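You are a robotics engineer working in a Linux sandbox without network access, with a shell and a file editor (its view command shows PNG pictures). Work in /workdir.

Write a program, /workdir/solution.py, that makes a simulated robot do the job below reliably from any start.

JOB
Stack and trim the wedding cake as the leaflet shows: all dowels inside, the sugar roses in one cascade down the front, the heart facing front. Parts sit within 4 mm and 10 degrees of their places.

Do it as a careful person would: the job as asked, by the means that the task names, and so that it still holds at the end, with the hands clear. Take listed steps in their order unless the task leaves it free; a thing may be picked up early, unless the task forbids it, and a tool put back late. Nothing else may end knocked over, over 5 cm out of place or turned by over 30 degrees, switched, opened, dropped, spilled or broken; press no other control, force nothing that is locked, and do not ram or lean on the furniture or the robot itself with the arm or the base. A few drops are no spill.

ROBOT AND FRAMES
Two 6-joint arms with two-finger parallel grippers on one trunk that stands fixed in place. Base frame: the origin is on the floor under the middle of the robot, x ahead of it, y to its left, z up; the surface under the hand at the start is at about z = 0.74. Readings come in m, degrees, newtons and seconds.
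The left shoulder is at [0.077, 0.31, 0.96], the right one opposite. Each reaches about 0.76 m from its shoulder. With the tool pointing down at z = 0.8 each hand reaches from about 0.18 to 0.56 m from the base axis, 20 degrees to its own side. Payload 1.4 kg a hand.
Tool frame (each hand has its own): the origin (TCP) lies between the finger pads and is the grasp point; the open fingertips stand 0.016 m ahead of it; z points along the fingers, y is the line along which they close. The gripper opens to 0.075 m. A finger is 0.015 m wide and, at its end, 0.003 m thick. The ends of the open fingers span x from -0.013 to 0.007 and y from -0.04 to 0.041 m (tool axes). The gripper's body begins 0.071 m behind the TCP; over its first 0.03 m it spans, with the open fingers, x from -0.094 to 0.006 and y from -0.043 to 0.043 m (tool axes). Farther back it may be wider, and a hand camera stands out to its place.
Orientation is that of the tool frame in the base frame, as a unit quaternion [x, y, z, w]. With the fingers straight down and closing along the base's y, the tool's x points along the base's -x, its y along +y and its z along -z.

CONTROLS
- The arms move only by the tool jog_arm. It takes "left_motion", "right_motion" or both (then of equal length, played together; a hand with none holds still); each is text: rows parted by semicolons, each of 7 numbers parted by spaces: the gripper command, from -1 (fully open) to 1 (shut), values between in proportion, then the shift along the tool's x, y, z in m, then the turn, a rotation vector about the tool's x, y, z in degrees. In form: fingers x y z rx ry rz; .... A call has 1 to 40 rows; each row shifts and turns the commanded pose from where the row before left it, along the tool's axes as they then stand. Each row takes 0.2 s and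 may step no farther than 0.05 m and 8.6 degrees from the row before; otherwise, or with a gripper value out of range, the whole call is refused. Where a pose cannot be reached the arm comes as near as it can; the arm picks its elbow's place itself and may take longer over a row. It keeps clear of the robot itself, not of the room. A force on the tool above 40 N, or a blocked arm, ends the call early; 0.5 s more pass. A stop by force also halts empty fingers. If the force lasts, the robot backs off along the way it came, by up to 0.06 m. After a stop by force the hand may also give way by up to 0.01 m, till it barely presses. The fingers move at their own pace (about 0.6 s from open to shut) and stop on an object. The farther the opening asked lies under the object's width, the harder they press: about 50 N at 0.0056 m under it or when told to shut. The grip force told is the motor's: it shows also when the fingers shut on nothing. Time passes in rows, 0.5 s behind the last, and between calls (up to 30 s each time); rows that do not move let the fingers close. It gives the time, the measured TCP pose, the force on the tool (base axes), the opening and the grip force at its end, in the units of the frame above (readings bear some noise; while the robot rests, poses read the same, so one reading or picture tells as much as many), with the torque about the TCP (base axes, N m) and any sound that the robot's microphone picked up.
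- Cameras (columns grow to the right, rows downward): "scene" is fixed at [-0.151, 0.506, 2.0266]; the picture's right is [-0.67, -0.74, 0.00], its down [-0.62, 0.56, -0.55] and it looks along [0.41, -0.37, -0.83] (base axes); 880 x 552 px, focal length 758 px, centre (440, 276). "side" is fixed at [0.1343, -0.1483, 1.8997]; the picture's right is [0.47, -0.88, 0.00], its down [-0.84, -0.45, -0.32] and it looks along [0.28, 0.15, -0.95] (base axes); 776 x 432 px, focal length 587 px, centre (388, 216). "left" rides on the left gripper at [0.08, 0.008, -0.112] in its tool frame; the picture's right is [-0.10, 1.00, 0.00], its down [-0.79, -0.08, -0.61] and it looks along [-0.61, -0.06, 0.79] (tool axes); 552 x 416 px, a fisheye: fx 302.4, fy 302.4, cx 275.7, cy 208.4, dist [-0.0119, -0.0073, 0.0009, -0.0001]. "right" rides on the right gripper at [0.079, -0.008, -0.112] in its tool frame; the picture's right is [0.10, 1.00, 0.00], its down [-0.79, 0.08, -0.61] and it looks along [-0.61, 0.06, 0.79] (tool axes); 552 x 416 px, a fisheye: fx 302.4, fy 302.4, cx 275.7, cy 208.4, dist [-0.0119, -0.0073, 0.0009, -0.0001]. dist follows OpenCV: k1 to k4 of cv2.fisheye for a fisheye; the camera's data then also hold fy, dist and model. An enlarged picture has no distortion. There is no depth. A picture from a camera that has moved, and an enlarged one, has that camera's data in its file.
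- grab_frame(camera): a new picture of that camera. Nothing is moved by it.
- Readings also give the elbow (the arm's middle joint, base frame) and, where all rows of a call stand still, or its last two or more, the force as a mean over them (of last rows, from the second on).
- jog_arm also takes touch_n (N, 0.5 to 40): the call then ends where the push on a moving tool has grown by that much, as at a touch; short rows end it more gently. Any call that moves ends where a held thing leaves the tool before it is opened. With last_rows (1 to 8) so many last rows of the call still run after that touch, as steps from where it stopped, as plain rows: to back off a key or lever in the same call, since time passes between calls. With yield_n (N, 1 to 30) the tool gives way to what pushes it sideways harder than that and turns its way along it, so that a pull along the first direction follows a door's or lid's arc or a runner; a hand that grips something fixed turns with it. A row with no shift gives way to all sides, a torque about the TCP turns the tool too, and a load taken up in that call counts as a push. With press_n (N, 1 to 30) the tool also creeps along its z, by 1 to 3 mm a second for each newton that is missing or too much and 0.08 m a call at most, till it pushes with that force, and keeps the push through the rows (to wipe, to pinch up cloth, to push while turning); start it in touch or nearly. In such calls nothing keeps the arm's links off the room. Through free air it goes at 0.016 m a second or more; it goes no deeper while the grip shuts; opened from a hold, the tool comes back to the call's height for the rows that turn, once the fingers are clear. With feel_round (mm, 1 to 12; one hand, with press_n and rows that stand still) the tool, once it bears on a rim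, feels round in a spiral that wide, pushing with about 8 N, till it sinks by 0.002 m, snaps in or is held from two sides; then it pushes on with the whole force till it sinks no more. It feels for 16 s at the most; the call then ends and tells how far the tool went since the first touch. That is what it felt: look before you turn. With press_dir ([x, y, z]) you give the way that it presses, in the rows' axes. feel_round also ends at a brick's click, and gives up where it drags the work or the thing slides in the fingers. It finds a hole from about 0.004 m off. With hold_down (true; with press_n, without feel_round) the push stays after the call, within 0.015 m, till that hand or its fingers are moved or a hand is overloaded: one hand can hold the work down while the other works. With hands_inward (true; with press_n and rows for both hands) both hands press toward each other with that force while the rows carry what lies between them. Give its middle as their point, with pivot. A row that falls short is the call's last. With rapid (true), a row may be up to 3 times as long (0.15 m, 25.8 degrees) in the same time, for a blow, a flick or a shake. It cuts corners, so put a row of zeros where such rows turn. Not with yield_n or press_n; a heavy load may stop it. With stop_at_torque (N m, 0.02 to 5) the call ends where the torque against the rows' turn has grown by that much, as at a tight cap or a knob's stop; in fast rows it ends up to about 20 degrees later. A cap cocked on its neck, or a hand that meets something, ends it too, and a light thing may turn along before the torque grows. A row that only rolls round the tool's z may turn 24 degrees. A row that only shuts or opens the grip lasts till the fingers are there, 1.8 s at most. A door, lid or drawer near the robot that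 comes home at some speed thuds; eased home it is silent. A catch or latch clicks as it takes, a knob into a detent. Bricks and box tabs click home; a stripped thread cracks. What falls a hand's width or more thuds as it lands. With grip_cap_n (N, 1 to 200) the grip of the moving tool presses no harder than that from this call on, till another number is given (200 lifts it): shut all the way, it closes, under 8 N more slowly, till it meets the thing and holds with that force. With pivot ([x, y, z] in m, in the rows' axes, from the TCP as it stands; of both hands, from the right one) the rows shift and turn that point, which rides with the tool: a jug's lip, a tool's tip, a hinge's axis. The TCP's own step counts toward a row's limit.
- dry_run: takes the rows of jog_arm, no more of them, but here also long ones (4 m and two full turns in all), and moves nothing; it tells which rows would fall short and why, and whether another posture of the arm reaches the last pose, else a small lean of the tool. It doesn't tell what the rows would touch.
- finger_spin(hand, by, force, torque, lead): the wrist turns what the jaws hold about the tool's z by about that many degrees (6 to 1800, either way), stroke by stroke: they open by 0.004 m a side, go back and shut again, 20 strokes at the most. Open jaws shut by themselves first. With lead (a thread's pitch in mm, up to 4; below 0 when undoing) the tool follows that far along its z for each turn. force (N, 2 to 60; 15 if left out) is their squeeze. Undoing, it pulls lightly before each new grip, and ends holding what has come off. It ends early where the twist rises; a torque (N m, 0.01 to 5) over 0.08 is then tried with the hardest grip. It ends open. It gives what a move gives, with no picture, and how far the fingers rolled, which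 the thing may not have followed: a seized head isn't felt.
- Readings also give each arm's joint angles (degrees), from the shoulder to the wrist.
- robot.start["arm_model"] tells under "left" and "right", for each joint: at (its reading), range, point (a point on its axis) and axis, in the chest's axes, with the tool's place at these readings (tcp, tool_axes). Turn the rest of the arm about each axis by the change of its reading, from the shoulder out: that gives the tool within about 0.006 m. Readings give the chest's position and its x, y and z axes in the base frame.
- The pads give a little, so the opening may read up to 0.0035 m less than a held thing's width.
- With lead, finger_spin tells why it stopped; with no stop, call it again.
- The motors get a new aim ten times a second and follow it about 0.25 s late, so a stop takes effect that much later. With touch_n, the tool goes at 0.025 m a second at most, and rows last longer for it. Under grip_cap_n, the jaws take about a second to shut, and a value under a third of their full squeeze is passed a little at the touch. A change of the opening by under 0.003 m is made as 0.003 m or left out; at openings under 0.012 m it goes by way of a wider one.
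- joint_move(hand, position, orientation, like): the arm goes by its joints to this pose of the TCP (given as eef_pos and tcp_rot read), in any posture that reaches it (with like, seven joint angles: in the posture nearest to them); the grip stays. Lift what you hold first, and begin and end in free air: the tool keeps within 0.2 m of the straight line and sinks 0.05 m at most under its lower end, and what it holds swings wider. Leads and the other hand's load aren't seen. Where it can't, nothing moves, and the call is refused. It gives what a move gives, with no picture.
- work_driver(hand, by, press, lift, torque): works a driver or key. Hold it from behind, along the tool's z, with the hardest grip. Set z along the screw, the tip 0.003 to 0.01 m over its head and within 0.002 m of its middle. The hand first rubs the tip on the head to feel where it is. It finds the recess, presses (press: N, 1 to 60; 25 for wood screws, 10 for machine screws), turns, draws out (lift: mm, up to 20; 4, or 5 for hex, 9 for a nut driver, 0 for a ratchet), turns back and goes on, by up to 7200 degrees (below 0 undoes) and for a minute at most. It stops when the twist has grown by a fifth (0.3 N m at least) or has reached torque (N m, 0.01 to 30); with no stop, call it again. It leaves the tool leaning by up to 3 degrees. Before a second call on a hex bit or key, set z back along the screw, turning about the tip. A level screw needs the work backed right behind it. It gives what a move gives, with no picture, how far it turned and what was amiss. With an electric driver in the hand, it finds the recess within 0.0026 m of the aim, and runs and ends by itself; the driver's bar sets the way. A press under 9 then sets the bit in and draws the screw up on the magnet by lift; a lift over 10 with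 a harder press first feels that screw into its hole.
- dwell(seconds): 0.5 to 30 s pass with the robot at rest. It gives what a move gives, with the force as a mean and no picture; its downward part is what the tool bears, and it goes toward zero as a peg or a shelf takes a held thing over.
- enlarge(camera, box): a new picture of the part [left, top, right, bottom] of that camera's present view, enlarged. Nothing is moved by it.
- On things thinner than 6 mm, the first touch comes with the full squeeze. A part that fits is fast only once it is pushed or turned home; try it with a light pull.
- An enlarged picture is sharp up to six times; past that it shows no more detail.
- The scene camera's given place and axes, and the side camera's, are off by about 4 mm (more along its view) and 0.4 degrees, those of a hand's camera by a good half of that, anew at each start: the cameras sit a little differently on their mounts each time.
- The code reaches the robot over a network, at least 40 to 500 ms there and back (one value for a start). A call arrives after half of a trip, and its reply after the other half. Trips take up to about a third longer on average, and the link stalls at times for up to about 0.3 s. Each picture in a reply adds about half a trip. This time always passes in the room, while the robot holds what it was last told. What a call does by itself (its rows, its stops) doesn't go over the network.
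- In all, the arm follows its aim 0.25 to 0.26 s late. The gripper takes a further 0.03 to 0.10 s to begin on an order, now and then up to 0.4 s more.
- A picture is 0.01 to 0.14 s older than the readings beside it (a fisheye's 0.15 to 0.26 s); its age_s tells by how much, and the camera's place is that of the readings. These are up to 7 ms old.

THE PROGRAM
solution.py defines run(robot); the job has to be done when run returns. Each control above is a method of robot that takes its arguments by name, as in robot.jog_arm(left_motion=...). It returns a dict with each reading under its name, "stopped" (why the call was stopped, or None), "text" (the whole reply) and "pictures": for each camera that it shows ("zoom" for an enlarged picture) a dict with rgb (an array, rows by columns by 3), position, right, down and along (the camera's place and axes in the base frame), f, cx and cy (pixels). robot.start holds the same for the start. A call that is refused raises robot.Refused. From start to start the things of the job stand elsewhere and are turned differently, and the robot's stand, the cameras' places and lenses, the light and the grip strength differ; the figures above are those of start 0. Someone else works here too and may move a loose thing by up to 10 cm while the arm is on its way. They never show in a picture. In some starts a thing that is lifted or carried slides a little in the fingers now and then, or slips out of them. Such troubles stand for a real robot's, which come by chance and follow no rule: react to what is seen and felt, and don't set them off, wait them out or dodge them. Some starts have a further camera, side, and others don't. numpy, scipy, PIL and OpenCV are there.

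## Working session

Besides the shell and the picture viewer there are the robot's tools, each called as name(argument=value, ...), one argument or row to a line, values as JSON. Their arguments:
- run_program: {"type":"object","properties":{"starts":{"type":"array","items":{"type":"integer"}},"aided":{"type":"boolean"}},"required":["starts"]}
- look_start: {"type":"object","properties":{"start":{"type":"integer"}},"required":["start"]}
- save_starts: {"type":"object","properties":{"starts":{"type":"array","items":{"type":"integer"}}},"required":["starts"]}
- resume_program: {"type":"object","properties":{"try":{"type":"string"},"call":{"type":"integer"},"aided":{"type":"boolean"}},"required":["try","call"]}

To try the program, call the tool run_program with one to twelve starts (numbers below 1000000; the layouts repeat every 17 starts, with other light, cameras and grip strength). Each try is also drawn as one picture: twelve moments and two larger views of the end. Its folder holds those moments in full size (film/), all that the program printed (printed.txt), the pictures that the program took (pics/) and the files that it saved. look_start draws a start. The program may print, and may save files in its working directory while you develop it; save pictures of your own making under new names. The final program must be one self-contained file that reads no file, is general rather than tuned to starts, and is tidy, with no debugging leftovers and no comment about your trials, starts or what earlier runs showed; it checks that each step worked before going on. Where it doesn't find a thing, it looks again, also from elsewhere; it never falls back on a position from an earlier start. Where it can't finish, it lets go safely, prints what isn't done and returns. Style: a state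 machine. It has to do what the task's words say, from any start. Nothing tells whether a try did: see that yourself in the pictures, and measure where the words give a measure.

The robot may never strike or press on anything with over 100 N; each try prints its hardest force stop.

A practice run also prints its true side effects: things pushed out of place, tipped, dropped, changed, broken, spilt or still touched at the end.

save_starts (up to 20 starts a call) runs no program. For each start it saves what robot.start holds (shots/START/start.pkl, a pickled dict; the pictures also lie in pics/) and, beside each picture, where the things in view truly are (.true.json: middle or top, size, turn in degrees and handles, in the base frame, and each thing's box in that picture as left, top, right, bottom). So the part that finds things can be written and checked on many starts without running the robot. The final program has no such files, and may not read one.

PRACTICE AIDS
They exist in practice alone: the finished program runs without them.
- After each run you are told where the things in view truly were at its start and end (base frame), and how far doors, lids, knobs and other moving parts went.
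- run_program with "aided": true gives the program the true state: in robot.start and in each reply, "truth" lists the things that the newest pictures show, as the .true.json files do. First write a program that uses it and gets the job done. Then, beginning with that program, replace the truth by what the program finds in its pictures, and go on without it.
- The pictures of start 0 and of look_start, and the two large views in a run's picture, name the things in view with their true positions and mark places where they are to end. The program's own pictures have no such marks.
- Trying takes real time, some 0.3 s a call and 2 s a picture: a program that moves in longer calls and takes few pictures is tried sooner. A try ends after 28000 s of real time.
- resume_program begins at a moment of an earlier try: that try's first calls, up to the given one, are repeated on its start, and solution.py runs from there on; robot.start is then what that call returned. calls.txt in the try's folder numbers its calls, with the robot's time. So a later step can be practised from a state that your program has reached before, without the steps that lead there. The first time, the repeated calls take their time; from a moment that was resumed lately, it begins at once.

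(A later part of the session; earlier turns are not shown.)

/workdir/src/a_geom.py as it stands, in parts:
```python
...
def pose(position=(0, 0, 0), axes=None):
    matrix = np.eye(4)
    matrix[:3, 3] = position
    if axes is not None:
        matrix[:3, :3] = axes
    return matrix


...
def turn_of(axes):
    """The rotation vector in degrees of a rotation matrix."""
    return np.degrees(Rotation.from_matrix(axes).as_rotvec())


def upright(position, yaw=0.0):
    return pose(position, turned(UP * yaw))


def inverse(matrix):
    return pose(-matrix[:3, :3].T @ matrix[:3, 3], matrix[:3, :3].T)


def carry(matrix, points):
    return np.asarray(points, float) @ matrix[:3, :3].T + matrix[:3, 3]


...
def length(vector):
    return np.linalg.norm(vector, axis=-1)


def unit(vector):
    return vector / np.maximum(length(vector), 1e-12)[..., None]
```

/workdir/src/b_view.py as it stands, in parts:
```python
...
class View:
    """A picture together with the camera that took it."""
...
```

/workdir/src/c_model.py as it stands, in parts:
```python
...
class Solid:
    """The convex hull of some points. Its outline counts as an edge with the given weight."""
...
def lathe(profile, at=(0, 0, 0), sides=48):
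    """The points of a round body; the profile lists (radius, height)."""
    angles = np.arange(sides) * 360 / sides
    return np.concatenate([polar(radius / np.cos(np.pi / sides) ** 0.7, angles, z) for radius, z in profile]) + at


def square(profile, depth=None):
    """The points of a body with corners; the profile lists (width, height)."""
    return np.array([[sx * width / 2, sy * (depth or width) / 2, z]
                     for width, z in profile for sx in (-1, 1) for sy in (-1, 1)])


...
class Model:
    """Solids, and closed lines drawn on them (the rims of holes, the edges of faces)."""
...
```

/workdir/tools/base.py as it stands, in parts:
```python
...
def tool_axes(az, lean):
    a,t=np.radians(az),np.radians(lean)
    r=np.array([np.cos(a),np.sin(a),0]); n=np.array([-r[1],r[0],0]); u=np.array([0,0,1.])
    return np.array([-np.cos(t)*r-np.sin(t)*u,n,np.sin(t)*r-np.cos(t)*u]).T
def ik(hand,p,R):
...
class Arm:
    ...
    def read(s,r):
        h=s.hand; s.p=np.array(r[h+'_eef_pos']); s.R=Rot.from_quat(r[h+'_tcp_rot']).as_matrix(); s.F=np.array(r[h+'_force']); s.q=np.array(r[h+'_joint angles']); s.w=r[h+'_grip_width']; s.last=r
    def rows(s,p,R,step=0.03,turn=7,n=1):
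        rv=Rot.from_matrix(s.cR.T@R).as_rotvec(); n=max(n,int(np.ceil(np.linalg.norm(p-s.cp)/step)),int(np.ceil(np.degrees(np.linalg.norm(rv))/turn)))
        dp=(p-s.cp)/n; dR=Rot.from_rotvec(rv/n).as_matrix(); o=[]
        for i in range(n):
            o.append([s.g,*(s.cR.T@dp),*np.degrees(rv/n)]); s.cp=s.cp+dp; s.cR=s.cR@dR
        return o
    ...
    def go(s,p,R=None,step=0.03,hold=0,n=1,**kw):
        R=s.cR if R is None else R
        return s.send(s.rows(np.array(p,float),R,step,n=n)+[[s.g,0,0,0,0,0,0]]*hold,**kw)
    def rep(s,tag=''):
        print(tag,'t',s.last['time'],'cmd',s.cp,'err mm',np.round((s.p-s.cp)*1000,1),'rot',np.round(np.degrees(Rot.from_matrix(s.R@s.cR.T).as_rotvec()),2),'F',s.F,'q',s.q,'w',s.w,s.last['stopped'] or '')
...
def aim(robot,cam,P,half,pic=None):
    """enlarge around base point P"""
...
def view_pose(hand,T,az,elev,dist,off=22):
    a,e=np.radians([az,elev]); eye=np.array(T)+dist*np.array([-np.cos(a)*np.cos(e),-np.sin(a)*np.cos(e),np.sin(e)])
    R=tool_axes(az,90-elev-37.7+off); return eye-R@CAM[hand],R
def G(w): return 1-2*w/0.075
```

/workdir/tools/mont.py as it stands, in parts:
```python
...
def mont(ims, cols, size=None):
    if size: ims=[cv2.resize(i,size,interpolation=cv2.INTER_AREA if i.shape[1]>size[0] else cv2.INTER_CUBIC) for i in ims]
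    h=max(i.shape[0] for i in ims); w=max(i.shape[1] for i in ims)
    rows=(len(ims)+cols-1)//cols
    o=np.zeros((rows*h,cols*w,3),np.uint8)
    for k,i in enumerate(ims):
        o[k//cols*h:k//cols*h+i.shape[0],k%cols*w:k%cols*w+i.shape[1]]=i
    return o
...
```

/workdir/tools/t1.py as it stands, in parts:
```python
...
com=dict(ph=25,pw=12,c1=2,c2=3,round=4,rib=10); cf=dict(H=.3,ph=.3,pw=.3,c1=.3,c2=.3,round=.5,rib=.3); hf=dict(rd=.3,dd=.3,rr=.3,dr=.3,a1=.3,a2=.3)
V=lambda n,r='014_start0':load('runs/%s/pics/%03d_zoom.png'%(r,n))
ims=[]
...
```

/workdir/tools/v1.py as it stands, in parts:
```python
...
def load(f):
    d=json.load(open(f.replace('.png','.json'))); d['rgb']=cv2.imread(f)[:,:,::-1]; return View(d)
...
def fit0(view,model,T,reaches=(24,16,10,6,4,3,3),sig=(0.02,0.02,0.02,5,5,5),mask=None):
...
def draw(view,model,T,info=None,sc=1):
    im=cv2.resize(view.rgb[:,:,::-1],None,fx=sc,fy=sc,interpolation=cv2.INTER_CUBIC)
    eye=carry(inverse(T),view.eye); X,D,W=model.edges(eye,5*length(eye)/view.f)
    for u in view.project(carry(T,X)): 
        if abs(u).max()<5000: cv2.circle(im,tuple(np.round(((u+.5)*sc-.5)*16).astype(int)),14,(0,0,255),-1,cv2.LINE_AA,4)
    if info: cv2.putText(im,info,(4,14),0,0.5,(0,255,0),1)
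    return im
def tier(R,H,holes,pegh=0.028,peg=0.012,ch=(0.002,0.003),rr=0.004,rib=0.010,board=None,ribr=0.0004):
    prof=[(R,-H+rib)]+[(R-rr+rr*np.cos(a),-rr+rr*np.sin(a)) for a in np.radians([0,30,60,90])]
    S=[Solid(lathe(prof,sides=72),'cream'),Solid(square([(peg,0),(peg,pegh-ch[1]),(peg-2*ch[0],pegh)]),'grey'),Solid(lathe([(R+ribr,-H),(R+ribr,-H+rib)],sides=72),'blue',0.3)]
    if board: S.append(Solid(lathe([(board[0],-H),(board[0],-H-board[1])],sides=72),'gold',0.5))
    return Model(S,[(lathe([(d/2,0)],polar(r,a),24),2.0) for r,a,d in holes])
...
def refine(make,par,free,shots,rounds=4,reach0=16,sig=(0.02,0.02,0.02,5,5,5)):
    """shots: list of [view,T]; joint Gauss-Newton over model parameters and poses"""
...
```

```bash
cd /workdir && cat >> tools/v1.py <<'EOF'
LH=[(0.046,a,0.013) for a in (45,135,-135,-45)]+[(0.088,a,0.0065) for a in (124,154,184)]
MH=[(0.029,a,0.013) for a in (0,120,-120)]+[(0.058,a,0.0065) for a in (186,230)]
Lg=tier(0.1,0.08,LH,0.03,rr=0.003,board=(0.118,0.0005)); Md=tier(0.07,0.062,MH,0.03,rr=0.003); Sm=tier(0.0425,0.056,[],0.024,rr=0.003)
exec(open('/workdir/tools/base.py').read().split('class Arm')[0]); exec('def fk'+open('/workdir/tools/base.py').read().split('def fk')[1])
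def qread(hand,q):
    q=np.array(q); return np.array([-q[0],q[1],q[3],q[4],q[5]-90,-q[6]])
EOF
cat > tools/t3.py <<'EOF'
exec(open('/workdir/tools/v1.py').read())
out={}
for r in ['005_start0','005_start2','006_start0']:
  L=pickle.load(open('runs/%s/log.pkl'%r,'rb')); C=upright([0.45,-0.1,0.85])
  for hand in ('left','right'):
    T=None; rows=[]
    for x in L:
        if x['hand']!=hand or x['pic'] is None: continue
        v=View(x['pic'])
        if T is None:
            best=[fit0(v,Lg,upright(C[:3,3]+d),(24,16,10,6,4,3,3)) for d in ([0,0,0],[0,0,-.012],[0,0,0.012],[.01,.01,0],[-.01,-.01,0],[.01,-.01,0],[-.01,.01,0])]; T=max(best,key=lambda b:b[1]['q'])[0]
        T,i=fit0(v,Lg,T,(6,4,3,3,3),(.05,.05,.05,20,20,20))
        E=C@inverse(T); tool=pose(x['p'],x['R']); tt=E@tool
        q1=ik(hand,x['p'],x['R'])[0]; q2=ik(hand,tt[:3,3],tt[:3,:3])[0]
        tip=np.array(x['p'])-[0,0,0.06]
        rows.append(np.r_[i['q'],(carry(E,tip)-tip)*1000,turn_of(E[:3,:3]),q1,q2-q1 if q2 is not None else [np.nan]*6,x['qc']])
    A=np.array(rows); out[r,hand]=A
    print(r,hand,'q %.2f'%A[:,0].min(),'tip err',A[:,1:4].mean(0).round(1),'sd',A[:,1:4].std(0).round(2),'rot',A[:,4:7].mean(0).round(1),A[:,4:7].std(0).round(2),'dq',np.nanmean(A[:,13:19],0).round(1),np.nanstd(A[:,13:19],0).round(2))
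pickle.dump(out,open('my/tvr.pkl','wb'))
A=out['005_start0','left']
for a in A[:25]: print(a[1:4].round(1),a[4:7].round(2),a[7:13].round(1),a[13:19].round(2))
EOF
python3 tools/t3.py
```

```text
005_start0 left q 0.97 tip err [-0.2 -9.1  3.5] sd [1.25 1.11 0.45] rot [-1.9 -1.6  1.7] [0.08 0.1  0.17] dq [-0.9 -1.4  2.6 -3.6  1.5 -2.2] [0.15 0.1  0.14 0.11 0.08 0.06]
005_start0 right q 0.88 tip err [1.4 0.1 5. ] sd [0.58 1.08 0.19] rot [-0.2 -1.7  0.4] [0.07 0.06 0.25] dq [ 0.4 -1.3  1.1 -1.2 -0.8 -0.6] [0.16 0.08 0.12 0.08 0.15 0.19]
005_start2 left q 0.68 tip err [ 2.  -6.5  0.7] sd [0.99 1.11 0.72] rot [-1.9 -0.4  1.4] [0.11 0.15 0.64] dq [-0.  -0.4  0.9 -2.1 -0.2 -1.8] [0.19 0.12 0.18 0.16 0.48 0.56]
005_start2 right q 0.92 tip err [-0.6  0.4  3. ] sd [0.66 1.05 0.25] rot [-0.6 -2.6 -0.8] [0.1  0.1  0.22] dq [ 1.3 -2.   2.8 -2.7 -2.7  0.6] [0.16 0.1  0.13 0.1  0.13 0.15]
006_start0 left q 0.98 tip err [ -1.  -10.1   3.6] sd [0.71 0.58 0.34] rot [-1.9 -1.6  1.6] [0.06 0.06 0.11] dq [-1.1 -1.5  2.8 -3.7  1.5 -2.2] [0.09 0.07 0.13 0.11 0.06 0.06]Traceback (most recent call last):
  File "/workdir/tools/t3.py", line 18, in <module>
    print(r,hand,'q %.2f'%A[:,0].min(),'tip err',A[:,1:4].mean(0).round(1),'sd',A[:,1:4].std(0).round(2),'rot',A[:,4:7].mean(0).round(1),A[:,4:7].std(0).round(2),'dq',np.nanmean(A[:,13:19],0).round(1),np.nanstd(A[:,13:19],0).round(2))
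                          ~^^^^^
IndexError: too many indices for array: array is 1-dimensional, but 2 were indexed
```

```bash
cd /workdir && cat > tools/t4.py <<'EOF'
exec(open('/workdir/tools/v1.py').read())
L=pickle.load(open('runs/006_start0/log.pkl','rb'))
im=np.full((600,1500,3),255,np.uint8)
for j in sorted(set(x['j'] for x in L)):
    X=[x for x in L if x['j']==j]; c=np.array([x['qc'][j] for x in X]); r=np.array([ik('left',x['p'],x['R'])[0][j] for x in X])
    print(j,len(X),'cmd',(c-c[0]).round(1)[::6],'\n  ',' '.join('%.2f'%v for v in r-c[0]))
EOF
python3 tools/t4.py; tail -22 runs/006_start0/solution.py | head -22
```

```text
0 48 cmd [ 0.  -0.6 -1.2 -1.8 -2.2 -1.6 -1.  -0.4] 
   0.19 0.01 -0.00 -0.18 -0.36 -0.45 -0.51 -0.60 -0.71 -0.89 -1.04 -1.04 -1.15 -1.27 -1.31 -1.41 -1.58 -1.75 -1.80 -1.83 -1.98 -2.15 -2.25 -2.33 -2.32 -2.28 -2.21 -2.14 -2.02 -2.01 -2.01 -1.96 -1.77 -1.80 -1.62 -1.54 -1.42 -1.33 -1.23 -1.09 -1.00 -0.96 -0.86 -0.73 -0.56 -0.44 -0.26 -0.22
1 48 cmd [ 0.  -0.9 -1.8 -2.7 -3.3 -2.4 -1.5 -0.6] 
   -0.30 -0.37 -0.37 -0.40 -0.49 -0.49 -0.51 -0.50 -0.38 -0.42 -0.59 -0.64 -0.64 -0.61 -1.14 -1.13 -1.39 -1.39 -1.75 -1.73 -1.95 -1.90 -2.16 -2.13 -2.27 -2.13 -2.15 -2.17 -2.17 -2.18 -2.18 -2.19 -2.16 -2.09 -2.06 -2.06 -2.01 -2.01 -2.01 -2.02 -1.94 -1.68 -1.78 -1.64 -1.60 -0.97 -0.97 -0.95
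2 48 cmd [ 0.  -0.9 -1.8 -2.7 -3.3 -2.4 -1.5 -0.6] 
   0.22 0.15 0.00 0.14 -0.19 -0.56 -0.83 -1.16 -1.11 -1.33 -1.36 -1.56 -1.67 -1.58 -1.81 -2.56 -2.19 -2.26 -2.39 -2.76 -3.00 -3.07 -3.04 -3.53 -3.34 -3.29 -3.22 -3.18 -2.81 -2.86 -2.34 -2.34 -2.24 -1.93 -1.98 -1.80 -1.62 -1.34 -1.15 -0.93 -0.89 -0.24 -0.44 -0.51 -0.20 -0.01 0.17 0.19
3 48 cmd [ 0.  -1.2 -2.4 -3.6 -4.4 -3.2 -2.  -0.8] 
   -0.00 -0.31 -0.41 -0.41 -0.41 -0.96 -1.01 -1.56 -1.38 -1.97 -2.07 -2.14 -2.06 -2.69 -2.71 -3.11 -3.05 -3.20 -3.19 -3.21 -4.22 -4.20 -4.37 -4.36 -4.34 -4.39 -4.31 -4.35 -3.85 -3.88 -3.45 -3.68 -3.53 -3.38 -3.51 -2.89 -2.88 -2.77 -2.58 -2.63 -1.91 -1.90 -1.77 -1.13 -0.96 -0.96 -0.46 -0.42
4 48 cmd [ 0.  -1.2 -2.4 -3.6 -4.4 -3.2 -2.  -0.8] 
   0.50 0.22 -0.11 -0.04 -0.00 -0.31 -0.40 -0.65 -0.82 -1.03 -1.33 -1.31 -1.96 -1.96 -1.93 -2.16 -2.98 -2.82 -2.80 -3.20 -3.20 -3.85 -3.73 -3.69 -3.69 -3.85 -3.67 -3.74 -3.79 -3.62 -3.29 -3.28 -3.31 -3.12 -2.81 -2.67 -2.37 -2.22 -1.97 -1.99 -1.99 -1.30 -1.31 -1.06 -0.85 -0.66 -0.41 -0.31
    r=np.array([np.cos(az),np.sin(az),0]); n=np.array([-r[1],r[0],0]); u=np.array([0,0,1.])
    D=lambda a: np.sin(a)*r+np.cos(a)*u
    phi=sh+el+wr
    w=np.array([0.06,0.3*SIDE[hand],0.96])+0.02*r+0.26404*D(sh)+0.25225*D(sh+el)+0.0738*D(phi)
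    z=np.cos(beta)*D(phi)+np.sin(beta)*n; ax=np.cos(phi)*r-np.sin(phi)*u
    x=np.cos(roll)*ax+np.sin(roll)*np.cross(z,ax); R=np.array([x,np.cross(z,x),z]).T
    return w+R@np.array([0.044,0,0.1664]),R
def run(robot):
    log=[]
    for hand,sg in (('left',1),):
        L=Arm(robot,hand); rng=np.random.default_rng(0)
        az=-45 if sg>0 else 30
        L.go([0.33,0.2*sg,1.05],tool_axes(-20*sg,30))
        P=np.array([0.44,-0.095,0.95]); R=tool_axes(az,35)
        L.go(P,R); q0=ik(hand,P,R)[0]; q=q0.copy()
        for j in range(5):
            st=[0.1,0.15,0.15,0.2,0.2][j]
            for s in [-1]*24+[1]*24:
                q[j]+=s*st
                p,R=fk(hand,q); L.go(p,R)
                log.append(dict(hand=hand,qc=q.copy(),p=L.p,R=L.R,q=L.q,F=L.F,j=j,t=L.last['time'],pic=robot.grab_frame(camera=hand)['pictures'][hand] if len(log)%3==0 else None))
    pickle.dump(log,open('log.pkl','wb'))
```

```bash
cd /workdir && cat > tools/e4.py <<'EOF'
def run(robot):
    L=Arm(robot,'left'); Q=Arm(robot,'right'); log=[]
    Q.g=G(0.03); L.go([0.3,0.25,1.1],tool_axes(-40,45))
    P=np.array([0.42,-0.08,1.08])
    for az,lean in ((25,35),(110,35),(-50,60)):
        Q.go([0.35,-0.25,1.1],tool_axes(az,lean)); Q.go(P if az>0 else P+[0,-0.05,0],hold=2); Q.rep()
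        B=Q.p+Q.R@[-0.03,0,-0.05]
        p,R=view_pose('left',B,-65,0 if az<100 else -10,0.3,22); print(ik('left',p,R)[0],p)
        L.go(p,R,hold=2); pic=robot.grab_frame(camera='left')['pictures']['left']
        log.append(dict(p=Q.p,R=Q.R,w=Q.w,pics=[pic,aim(robot,'left',B,110,pic),robot.grab_frame(camera='right')['pictures']['right']]))
        L.go([0.3,0.25,1.1])
    pickle.dump(log,open('log.pkl','wb'))
EOF
cat tools/base.py tools/e4.py > solution.py
```

```text
(no output)
```

run_program(
  starts=[0],
)

```text
start 0: the program ran to its end; ended at 39 s after 22 calls; force stops 0; side effects: none; picture: runs/015_start0/film.png
truly, at the start (base frame, m): long dowel middle [0.578, 0.251, 0.786], turned -82.0 degrees; long dowel middle [0.585, 0.202, 0.786], turned -82.0 degrees; long dowel middle [0.592, 0.152, 0.786], turned -82.0 degrees; long dowel middle [0.599, 0.103, 0.786], turned -82.0 degrees; medium cake tier middle [0.388, 0.21, 0.786], turned 90.0 degrees; short dowel middle [0.532, 0.219, 0.777], turned -82.0 degrees; short dowel middle [0.539, 0.17, 0.777], turned -82.0 degrees; short dowel middle [0.546, 0.12, 0.777], turned -82.0 degrees; small cake tier middle [0.375, -0.352, 0.78], turned -147.0 degrees; blue sugar rose middle [0.599, -0.29, 0.775], turned -96.0 degrees; pink sugar rose middle [0.592, -0.349, 0.775], turned -96.0 degrees; blue sugar rose middle [0.586, -0.409, 0.775], turned -96.0 degrees; pink sugar rose middle [0.542, -0.314, 0.775], turned -96.0 degrees; blue sugar rose middle [0.535, -0.373, 0.775], turned -96.0 degrees; heart topper middle [0.457, -0.537, 0.78], turned 138.0 degrees; sugar flower block middle [0.565, -0.346, 0.754], turned -96.0 degrees
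truly, at the end (base frame, m): long dowel middle [0.578, 0.251, 0.786], turned -82.0 degrees; long dowel middle [0.585, 0.202, 0.786], turned -82.0 degrees; long dowel middle [0.592, 0.152, 0.786], turned -82.0 degrees; long dowel middle [0.599, 0.103, 0.786], turned -82.0 degrees; medium cake tier middle [0.388, 0.21, 0.786], turned 90.0 degrees; short dowel middle [0.532, 0.219, 0.777], turned -82.0 degrees; short dowel middle [0.539, 0.17, 0.777], turned -82.0 degrees; short dowel middle [0.546, 0.12, 0.777], turned -82.0 degrees; small cake tier middle [0.375, -0.352, 0.78], turned -147.0 degrees; blue sugar rose middle [0.599, -0.29, 0.775], turned -96.0 degrees; pink sugar rose middle [0.592, -0.349, 0.775], turned -96.0 degrees; blue sugar rose middle [0.586, -0.409, 0.775], turned -96.0 degrees; pink sugar rose middle [0.542, -0.314, 0.775], turned -96.0 degrees; blue sugar rose middle [0.535, -0.373, 0.775], turned -96.0 degrees; heart topper middle [0.457, -0.537, 0.78], turned 138.0 degrees; large cake tier middle [0.45, -0.1, 0.81], turned -90.0 degrees
 t 7.7 cmd [ 0.42 -0.08  1.08] err mm [-3.  -1.6 -0.4] rot [0.14 0.43 0.4 ] F [-3.2 -3.7 -2.2] q [32.3 13.4  0.  70.6 61.5 93.7  5.8] w 0.0298 
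[-24.8223 -20.324  103.2292  27.293  -38.3958  12.8708] [0.3344 0.0677 1.1845]
 t 19.0 cmd [ 0.42 -0.08  1.08] err mm [-4.2 -2.5  1.7] rot [0.64 0.88 0.55] F [-4.  -2.7 -3.7] q [ 24.6  24.5   0.   52.9  81.7  61.3 -50.8] w 0.0298 
[-22.3035 -27.2679 123.7785   1.2233 -42.4356   5.2359] [0.3339 0.0695 1.1562]
 t 31.6 cmd [ 0.3835 -0.1962  1.0878] err mm [0. 0. 0.] rot [0. 0. 0.] F [-1.7 -3.9 -2.3] q [ 38.5   9.6   0.   79.3  87.3 149.   86. ] w 0.0298 
[-49.2934 -17.3737 102.1536  21.4973 -15.1063   4.3516] [ 0.2861 -0.0243  1.1859]
```

```bash
cd /workdir && cat > tools/t5.py <<'EOF'
exec(open('/workdir/tools/v1.py').read())
L=pickle.load(open('runs/015_start0/log.pkl','rb')); ims=[]
for k in (1,2):
  for x in L:
    v=View(x['pics'][k]); T=pose(x['p'],x['R']); im=v.rgb[:,:,::-1].copy(); im=np.clip(im*1.5,0,255).astype(np.uint8)
    if k==2 and x is not L[0]: continue
    ims.append(im)
cv2.imwrite('my/m1.png',mont(ims,4))
EOF
python3 tools/t5.py
```

```text
(no output)
```

View /workdir/my/m1.png

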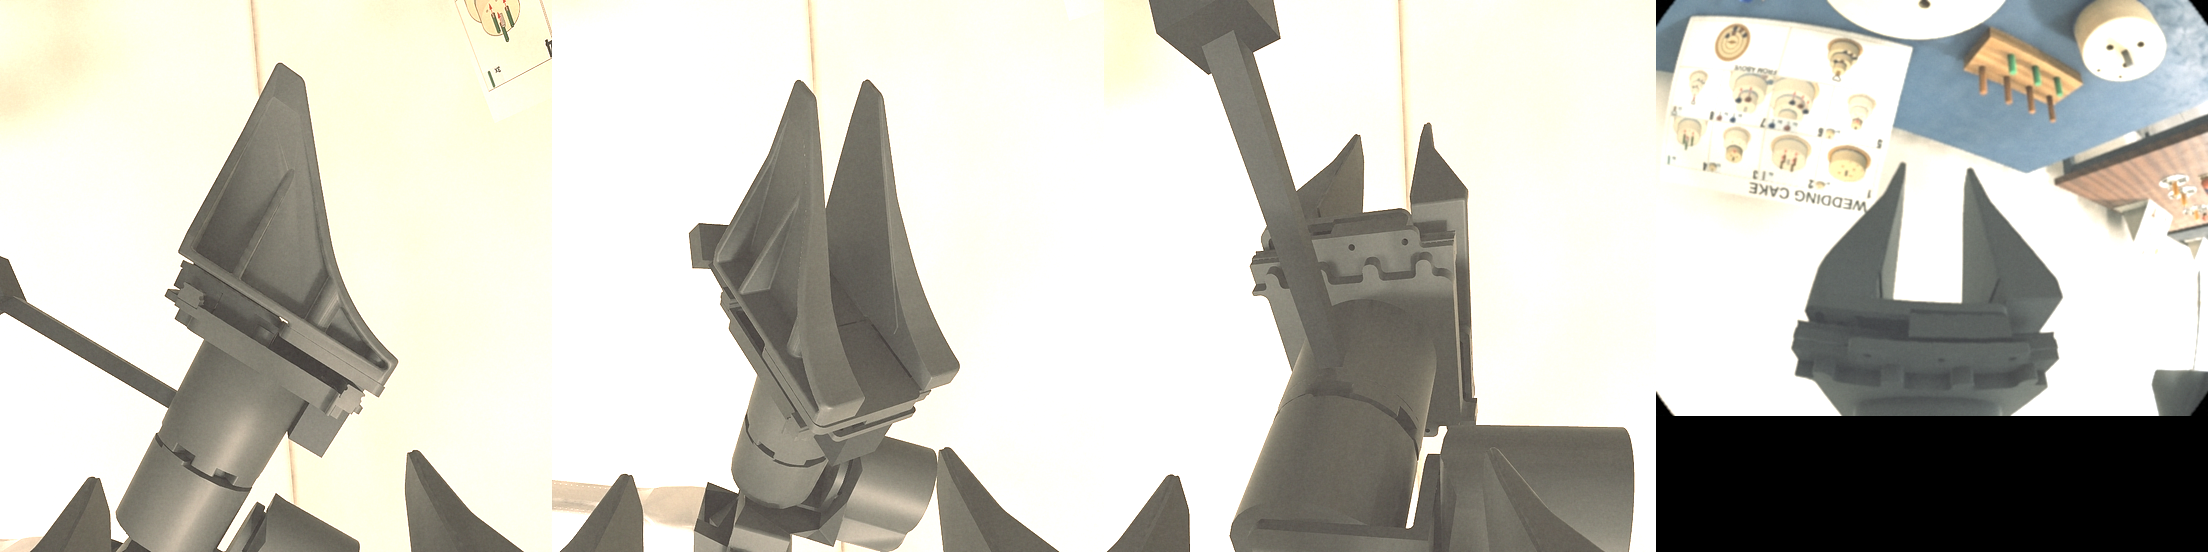

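```bash
cd /workdir && cat > tools/t5.py <<'EOF'
exec(open('/workdir/tools/v1.py').read())
L=pickle.load(open('runs/015_start0/log.pkl','rb'))
def ray(v,uv):
    d=(np.array(uv,float)-v.centre)/v.f
    if v.fisheye is not None:
        r=length(d); th=r
        for _ in range(5): th=r/np.polyval([*v.fisheye[::-1],1],th*th)
        d=d/r*np.tan(th)
    return unit(np.r_[d,1]@v.axes)
def back(v,T,uv,axis,val):
    e=carry(inverse(T),v.eye); r=ray(v,uv)@T[:3,:3]; return (e+r*(val-e[axis])/r[axis])*1000
x=L[0]; v=View(x['pics'][1]); T=pose(x['p'],x['R'])
for uv,y in [((278,63),17),((303,76),17),((318,170),20),((333,262),24),((350,310),28),((397,358),35),((180,255),35),((228,160),25),((167,295),43),((350,420),43),((322,457),15),((293,432),15),((205,340),0),((305,402),0),((118,510),0),((225,540),0)]: print(uv,back(v,T,uv,1,y/1000).round(1))
v=View(x['pics'][2])
print('own')
for uv,xx in [((244,162),6),((250,162),6),((229,193),5),((162,262),4),((153,303),4),((238,262),4),((312,168),6),((318,169),6),((335,202),5),((400,275),4),((406,297),4),((307,262),4),((140,325),4),((400,340),4)]: print(uv,back(v,T,uv,0,xx/1000).round(1))
EOF
python3 tools/t5.py
```

```text
(278, 63) [12.4 17.  29.6]
(303, 76) [ 1.6 17.  30.7]
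(318, 170) [-20.4  20.    5.7]
(333, 262) [-43.8  24.  -20.9]
(350, 310) [-60.   28.  -33.6]
(397, 358) [-87.4  35.  -40.4]
(180, 255) [ 13.   35.  -50.4]
(228, 160) [13.  25.  -9.9]
(167, 295) [  9.8  43.  -66.1]
(350, 420) [-82.6  43.  -72.3]
(322, 457) [-86.   15.  -97.1]
(293, 432) [-67.1  15.  -93.4]
(205, 340) [ -8.7   0.  -78.1]
(305, 402) [-66.6   0.  -79.7]
(118, 510) [  -7.5    0.  -179.6]
(225, 540) [ -66.7    0.  -166.1]
own
(244, 162) [  6.  -15.6  17.6]
(250, 162) [  6.  -12.7  18.1]
(229, 193) [  5.  -19.7  -8. ]
(162, 262) [  4.  -37.7 -48.6]
(153, 303) [  4.  -36.4 -65.1]
(238, 262) [  4.  -12.4 -45.3]
(312, 168) [ 6.  18.1 17.5]
(318, 169) [ 6.  21.2 17.1]
(335, 202) [ 5.  25.9 -8.4]
(400, 275) [  4.   44.8 -47.9]
(406, 297) [  4.   44.2 -57.8]
(307, 262) [  4.   10.9 -43.2]
(140, 325) [  4.  -38.3 -73.3]
(400, 340) [  4.   37.5 -74.1]
```

```bash
cd /workdir && cat > tools/t6.py <<'EOF'
exec(open('/workdir/tools/v1.py').read())
exec('def ray'+open('/workdir/tools/t5.py').read().split('def ray')[1].split('x=L[0]')[0])
V=lambda n,r='014_start0':load('runs/%s/pics/%03d_zoom.png'%(r,n))
ims=[]
def job(mk,par,free,sh,r0=(60,40,24,16,10),sig=(0.02,0.02,0.02,5,5,5),k=3):
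    for s in sh: s[1]=fit0(s[0],mk(par),s[1],r0,sig)[0]
    par=refine(mk,par,free,sh,7,8,sig)
    for s in sh[:k]: ims.append(draw(s[0],mk(par),s[1]))
    return sh
def heart(p):
    w,h=p['w']/1000,p['h']/1000
    return Model([Solid(square([(w,0),(w,h)]))],[(square([(w,h)])[[0,1,3,2]],1.0)])
sh=job(heart,dict(w=22,h=30),dict(h=.3),[[V(n),upright([0.452,-0.535,0.74],138)] for n in (31,34,38)],(40,24,16,10),(0.02,0.02,0.02,2,2,4))
for s,pts in ((sh[1],[(303,272),(322,330),(346,400),(352,440),(335,470),(305,450),(292,405),(268,420),(235,395),(218,345),(235,300),(270,278)]),(sh[2],[(303,280),(275,335),(240,410),(230,445),(245,462),(278,440),(293,395),(318,410),(355,378),(378,325),(362,285),(330,272)])):
    print([tuple(back(s[0],s[1],u,1,0)[[0,2]].round(0)) for u in pts].__str__().replace('np.float64',''))
def dowel(L,d=0.012,c1=0.0012,c2=0.002): return lathe([(d/2-c1,0),(d/2,c2),(d/2,L-c2),(d/2-c1,L)],sides=24)
T=upright([0,0,0]); v=V(19,'007_start0'); v2=V(21,'007_start0')
d=json.load(open('runs/007_start0/pics/019_zoom.json')); 
CA=np.array([[-0.10,1.0,0],[-0.79,-0.08,-0.61],[-0.61,-0.06,0.79]]); Rt=v.axes.T@CA; pt=v.eye-Rt@[0.08,0.008,-0.112]
job(lambda p:Model([Solid(dowel(0.076,0.012,p['c1']/1000,p['c2']/1000))]),dict(c1=1.2,c2=2),dict(c1=.1,c2=.1),[[v,upright(pt-[0,0,0.066])],[v2,upright(pt-[0,0,0.066])]],k=2)
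v=V(55,'007_start0'); v2=V(57,'007_start0'); CA=np.array([[0.10,1.0,0],[-0.79,0.08,-0.61],[-0.61,0.06,0.79]]); Rt=v.axes.T@CA; pt=v.eye-Rt@[0.079,-0.008,-0.112]
def rose(p):
    g=lambda k:p[k]/1000
    return Model([Solid(lathe([(0.003-g('c1'),0),(0.003,g('c2')),(0.003,g('L'))],sides=16)),Solid(lathe([(g('r0'),g('L')),(g('r1'),g('L')+0.006),(g('r2'),g('L')+0.012),(0.008,0.045)],sides=24),weight=0.3)])
sh=job(rose,dict(c1=1.2,c2=2,L=28,r0=12,r1=14,r2=15),dict(c1=.1,c2=.1,L=.2,r0=.2,r1=.2,r2=.2),[[v,upright(pt-[0,0,0.039])],[v2,upright(pt-[0,0,0.039])]],sig=(.004,.004,.01,3,3,3),k=2)
print([(s[1][:3,3]-pt)*1000 for s in sh])
cv2.imwrite('my/m1.png',mont(ims,4))
EOF
python3 tools/t6.py
```

```text
{'h': 30.0} [0.98 0.92 0.9 ]
[((-3.0), (31.0)), ((-12.0), (41.0)), ((-24.0), (54.0)), ((-28.0), (63.0)), ((-20.0), (75.0)), ((-6.0), (76.0)), ((-0.0), (67.0)), ((8.0), (75.0)), ((20.0), (76.0)), ((27.0), (68.0)), ((22.0), (55.0)), ((10.0), (41.0))]
[((-1.0), (33.0)), ((-11.0), (43.0)), ((-24.0), (57.0)), ((-27.0), (66.0)), ((-19.0), (76.0)), ((-5.0), (77.0)), ((-1.0), (67.0)), ((10.0), (78.0)), ((22.0), (77.0)), ((28.0), (68.0)), ((22.0), (53.0)), ((10.0), (40.0))]
{'c1': 1.31, 'c2': 1.91} [0.85 1.  ]
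{'c1': 1.12, 'c2': 1.61, 'L': 28.73, 'r0': 11.8, 'r1': 14.48, 'r2': 15.58} [0.73 0.75]
[array([ 12.3575,   0.9604, -50.2462]), array([ 12.5029,   0.9027, -50.403 ])]
```

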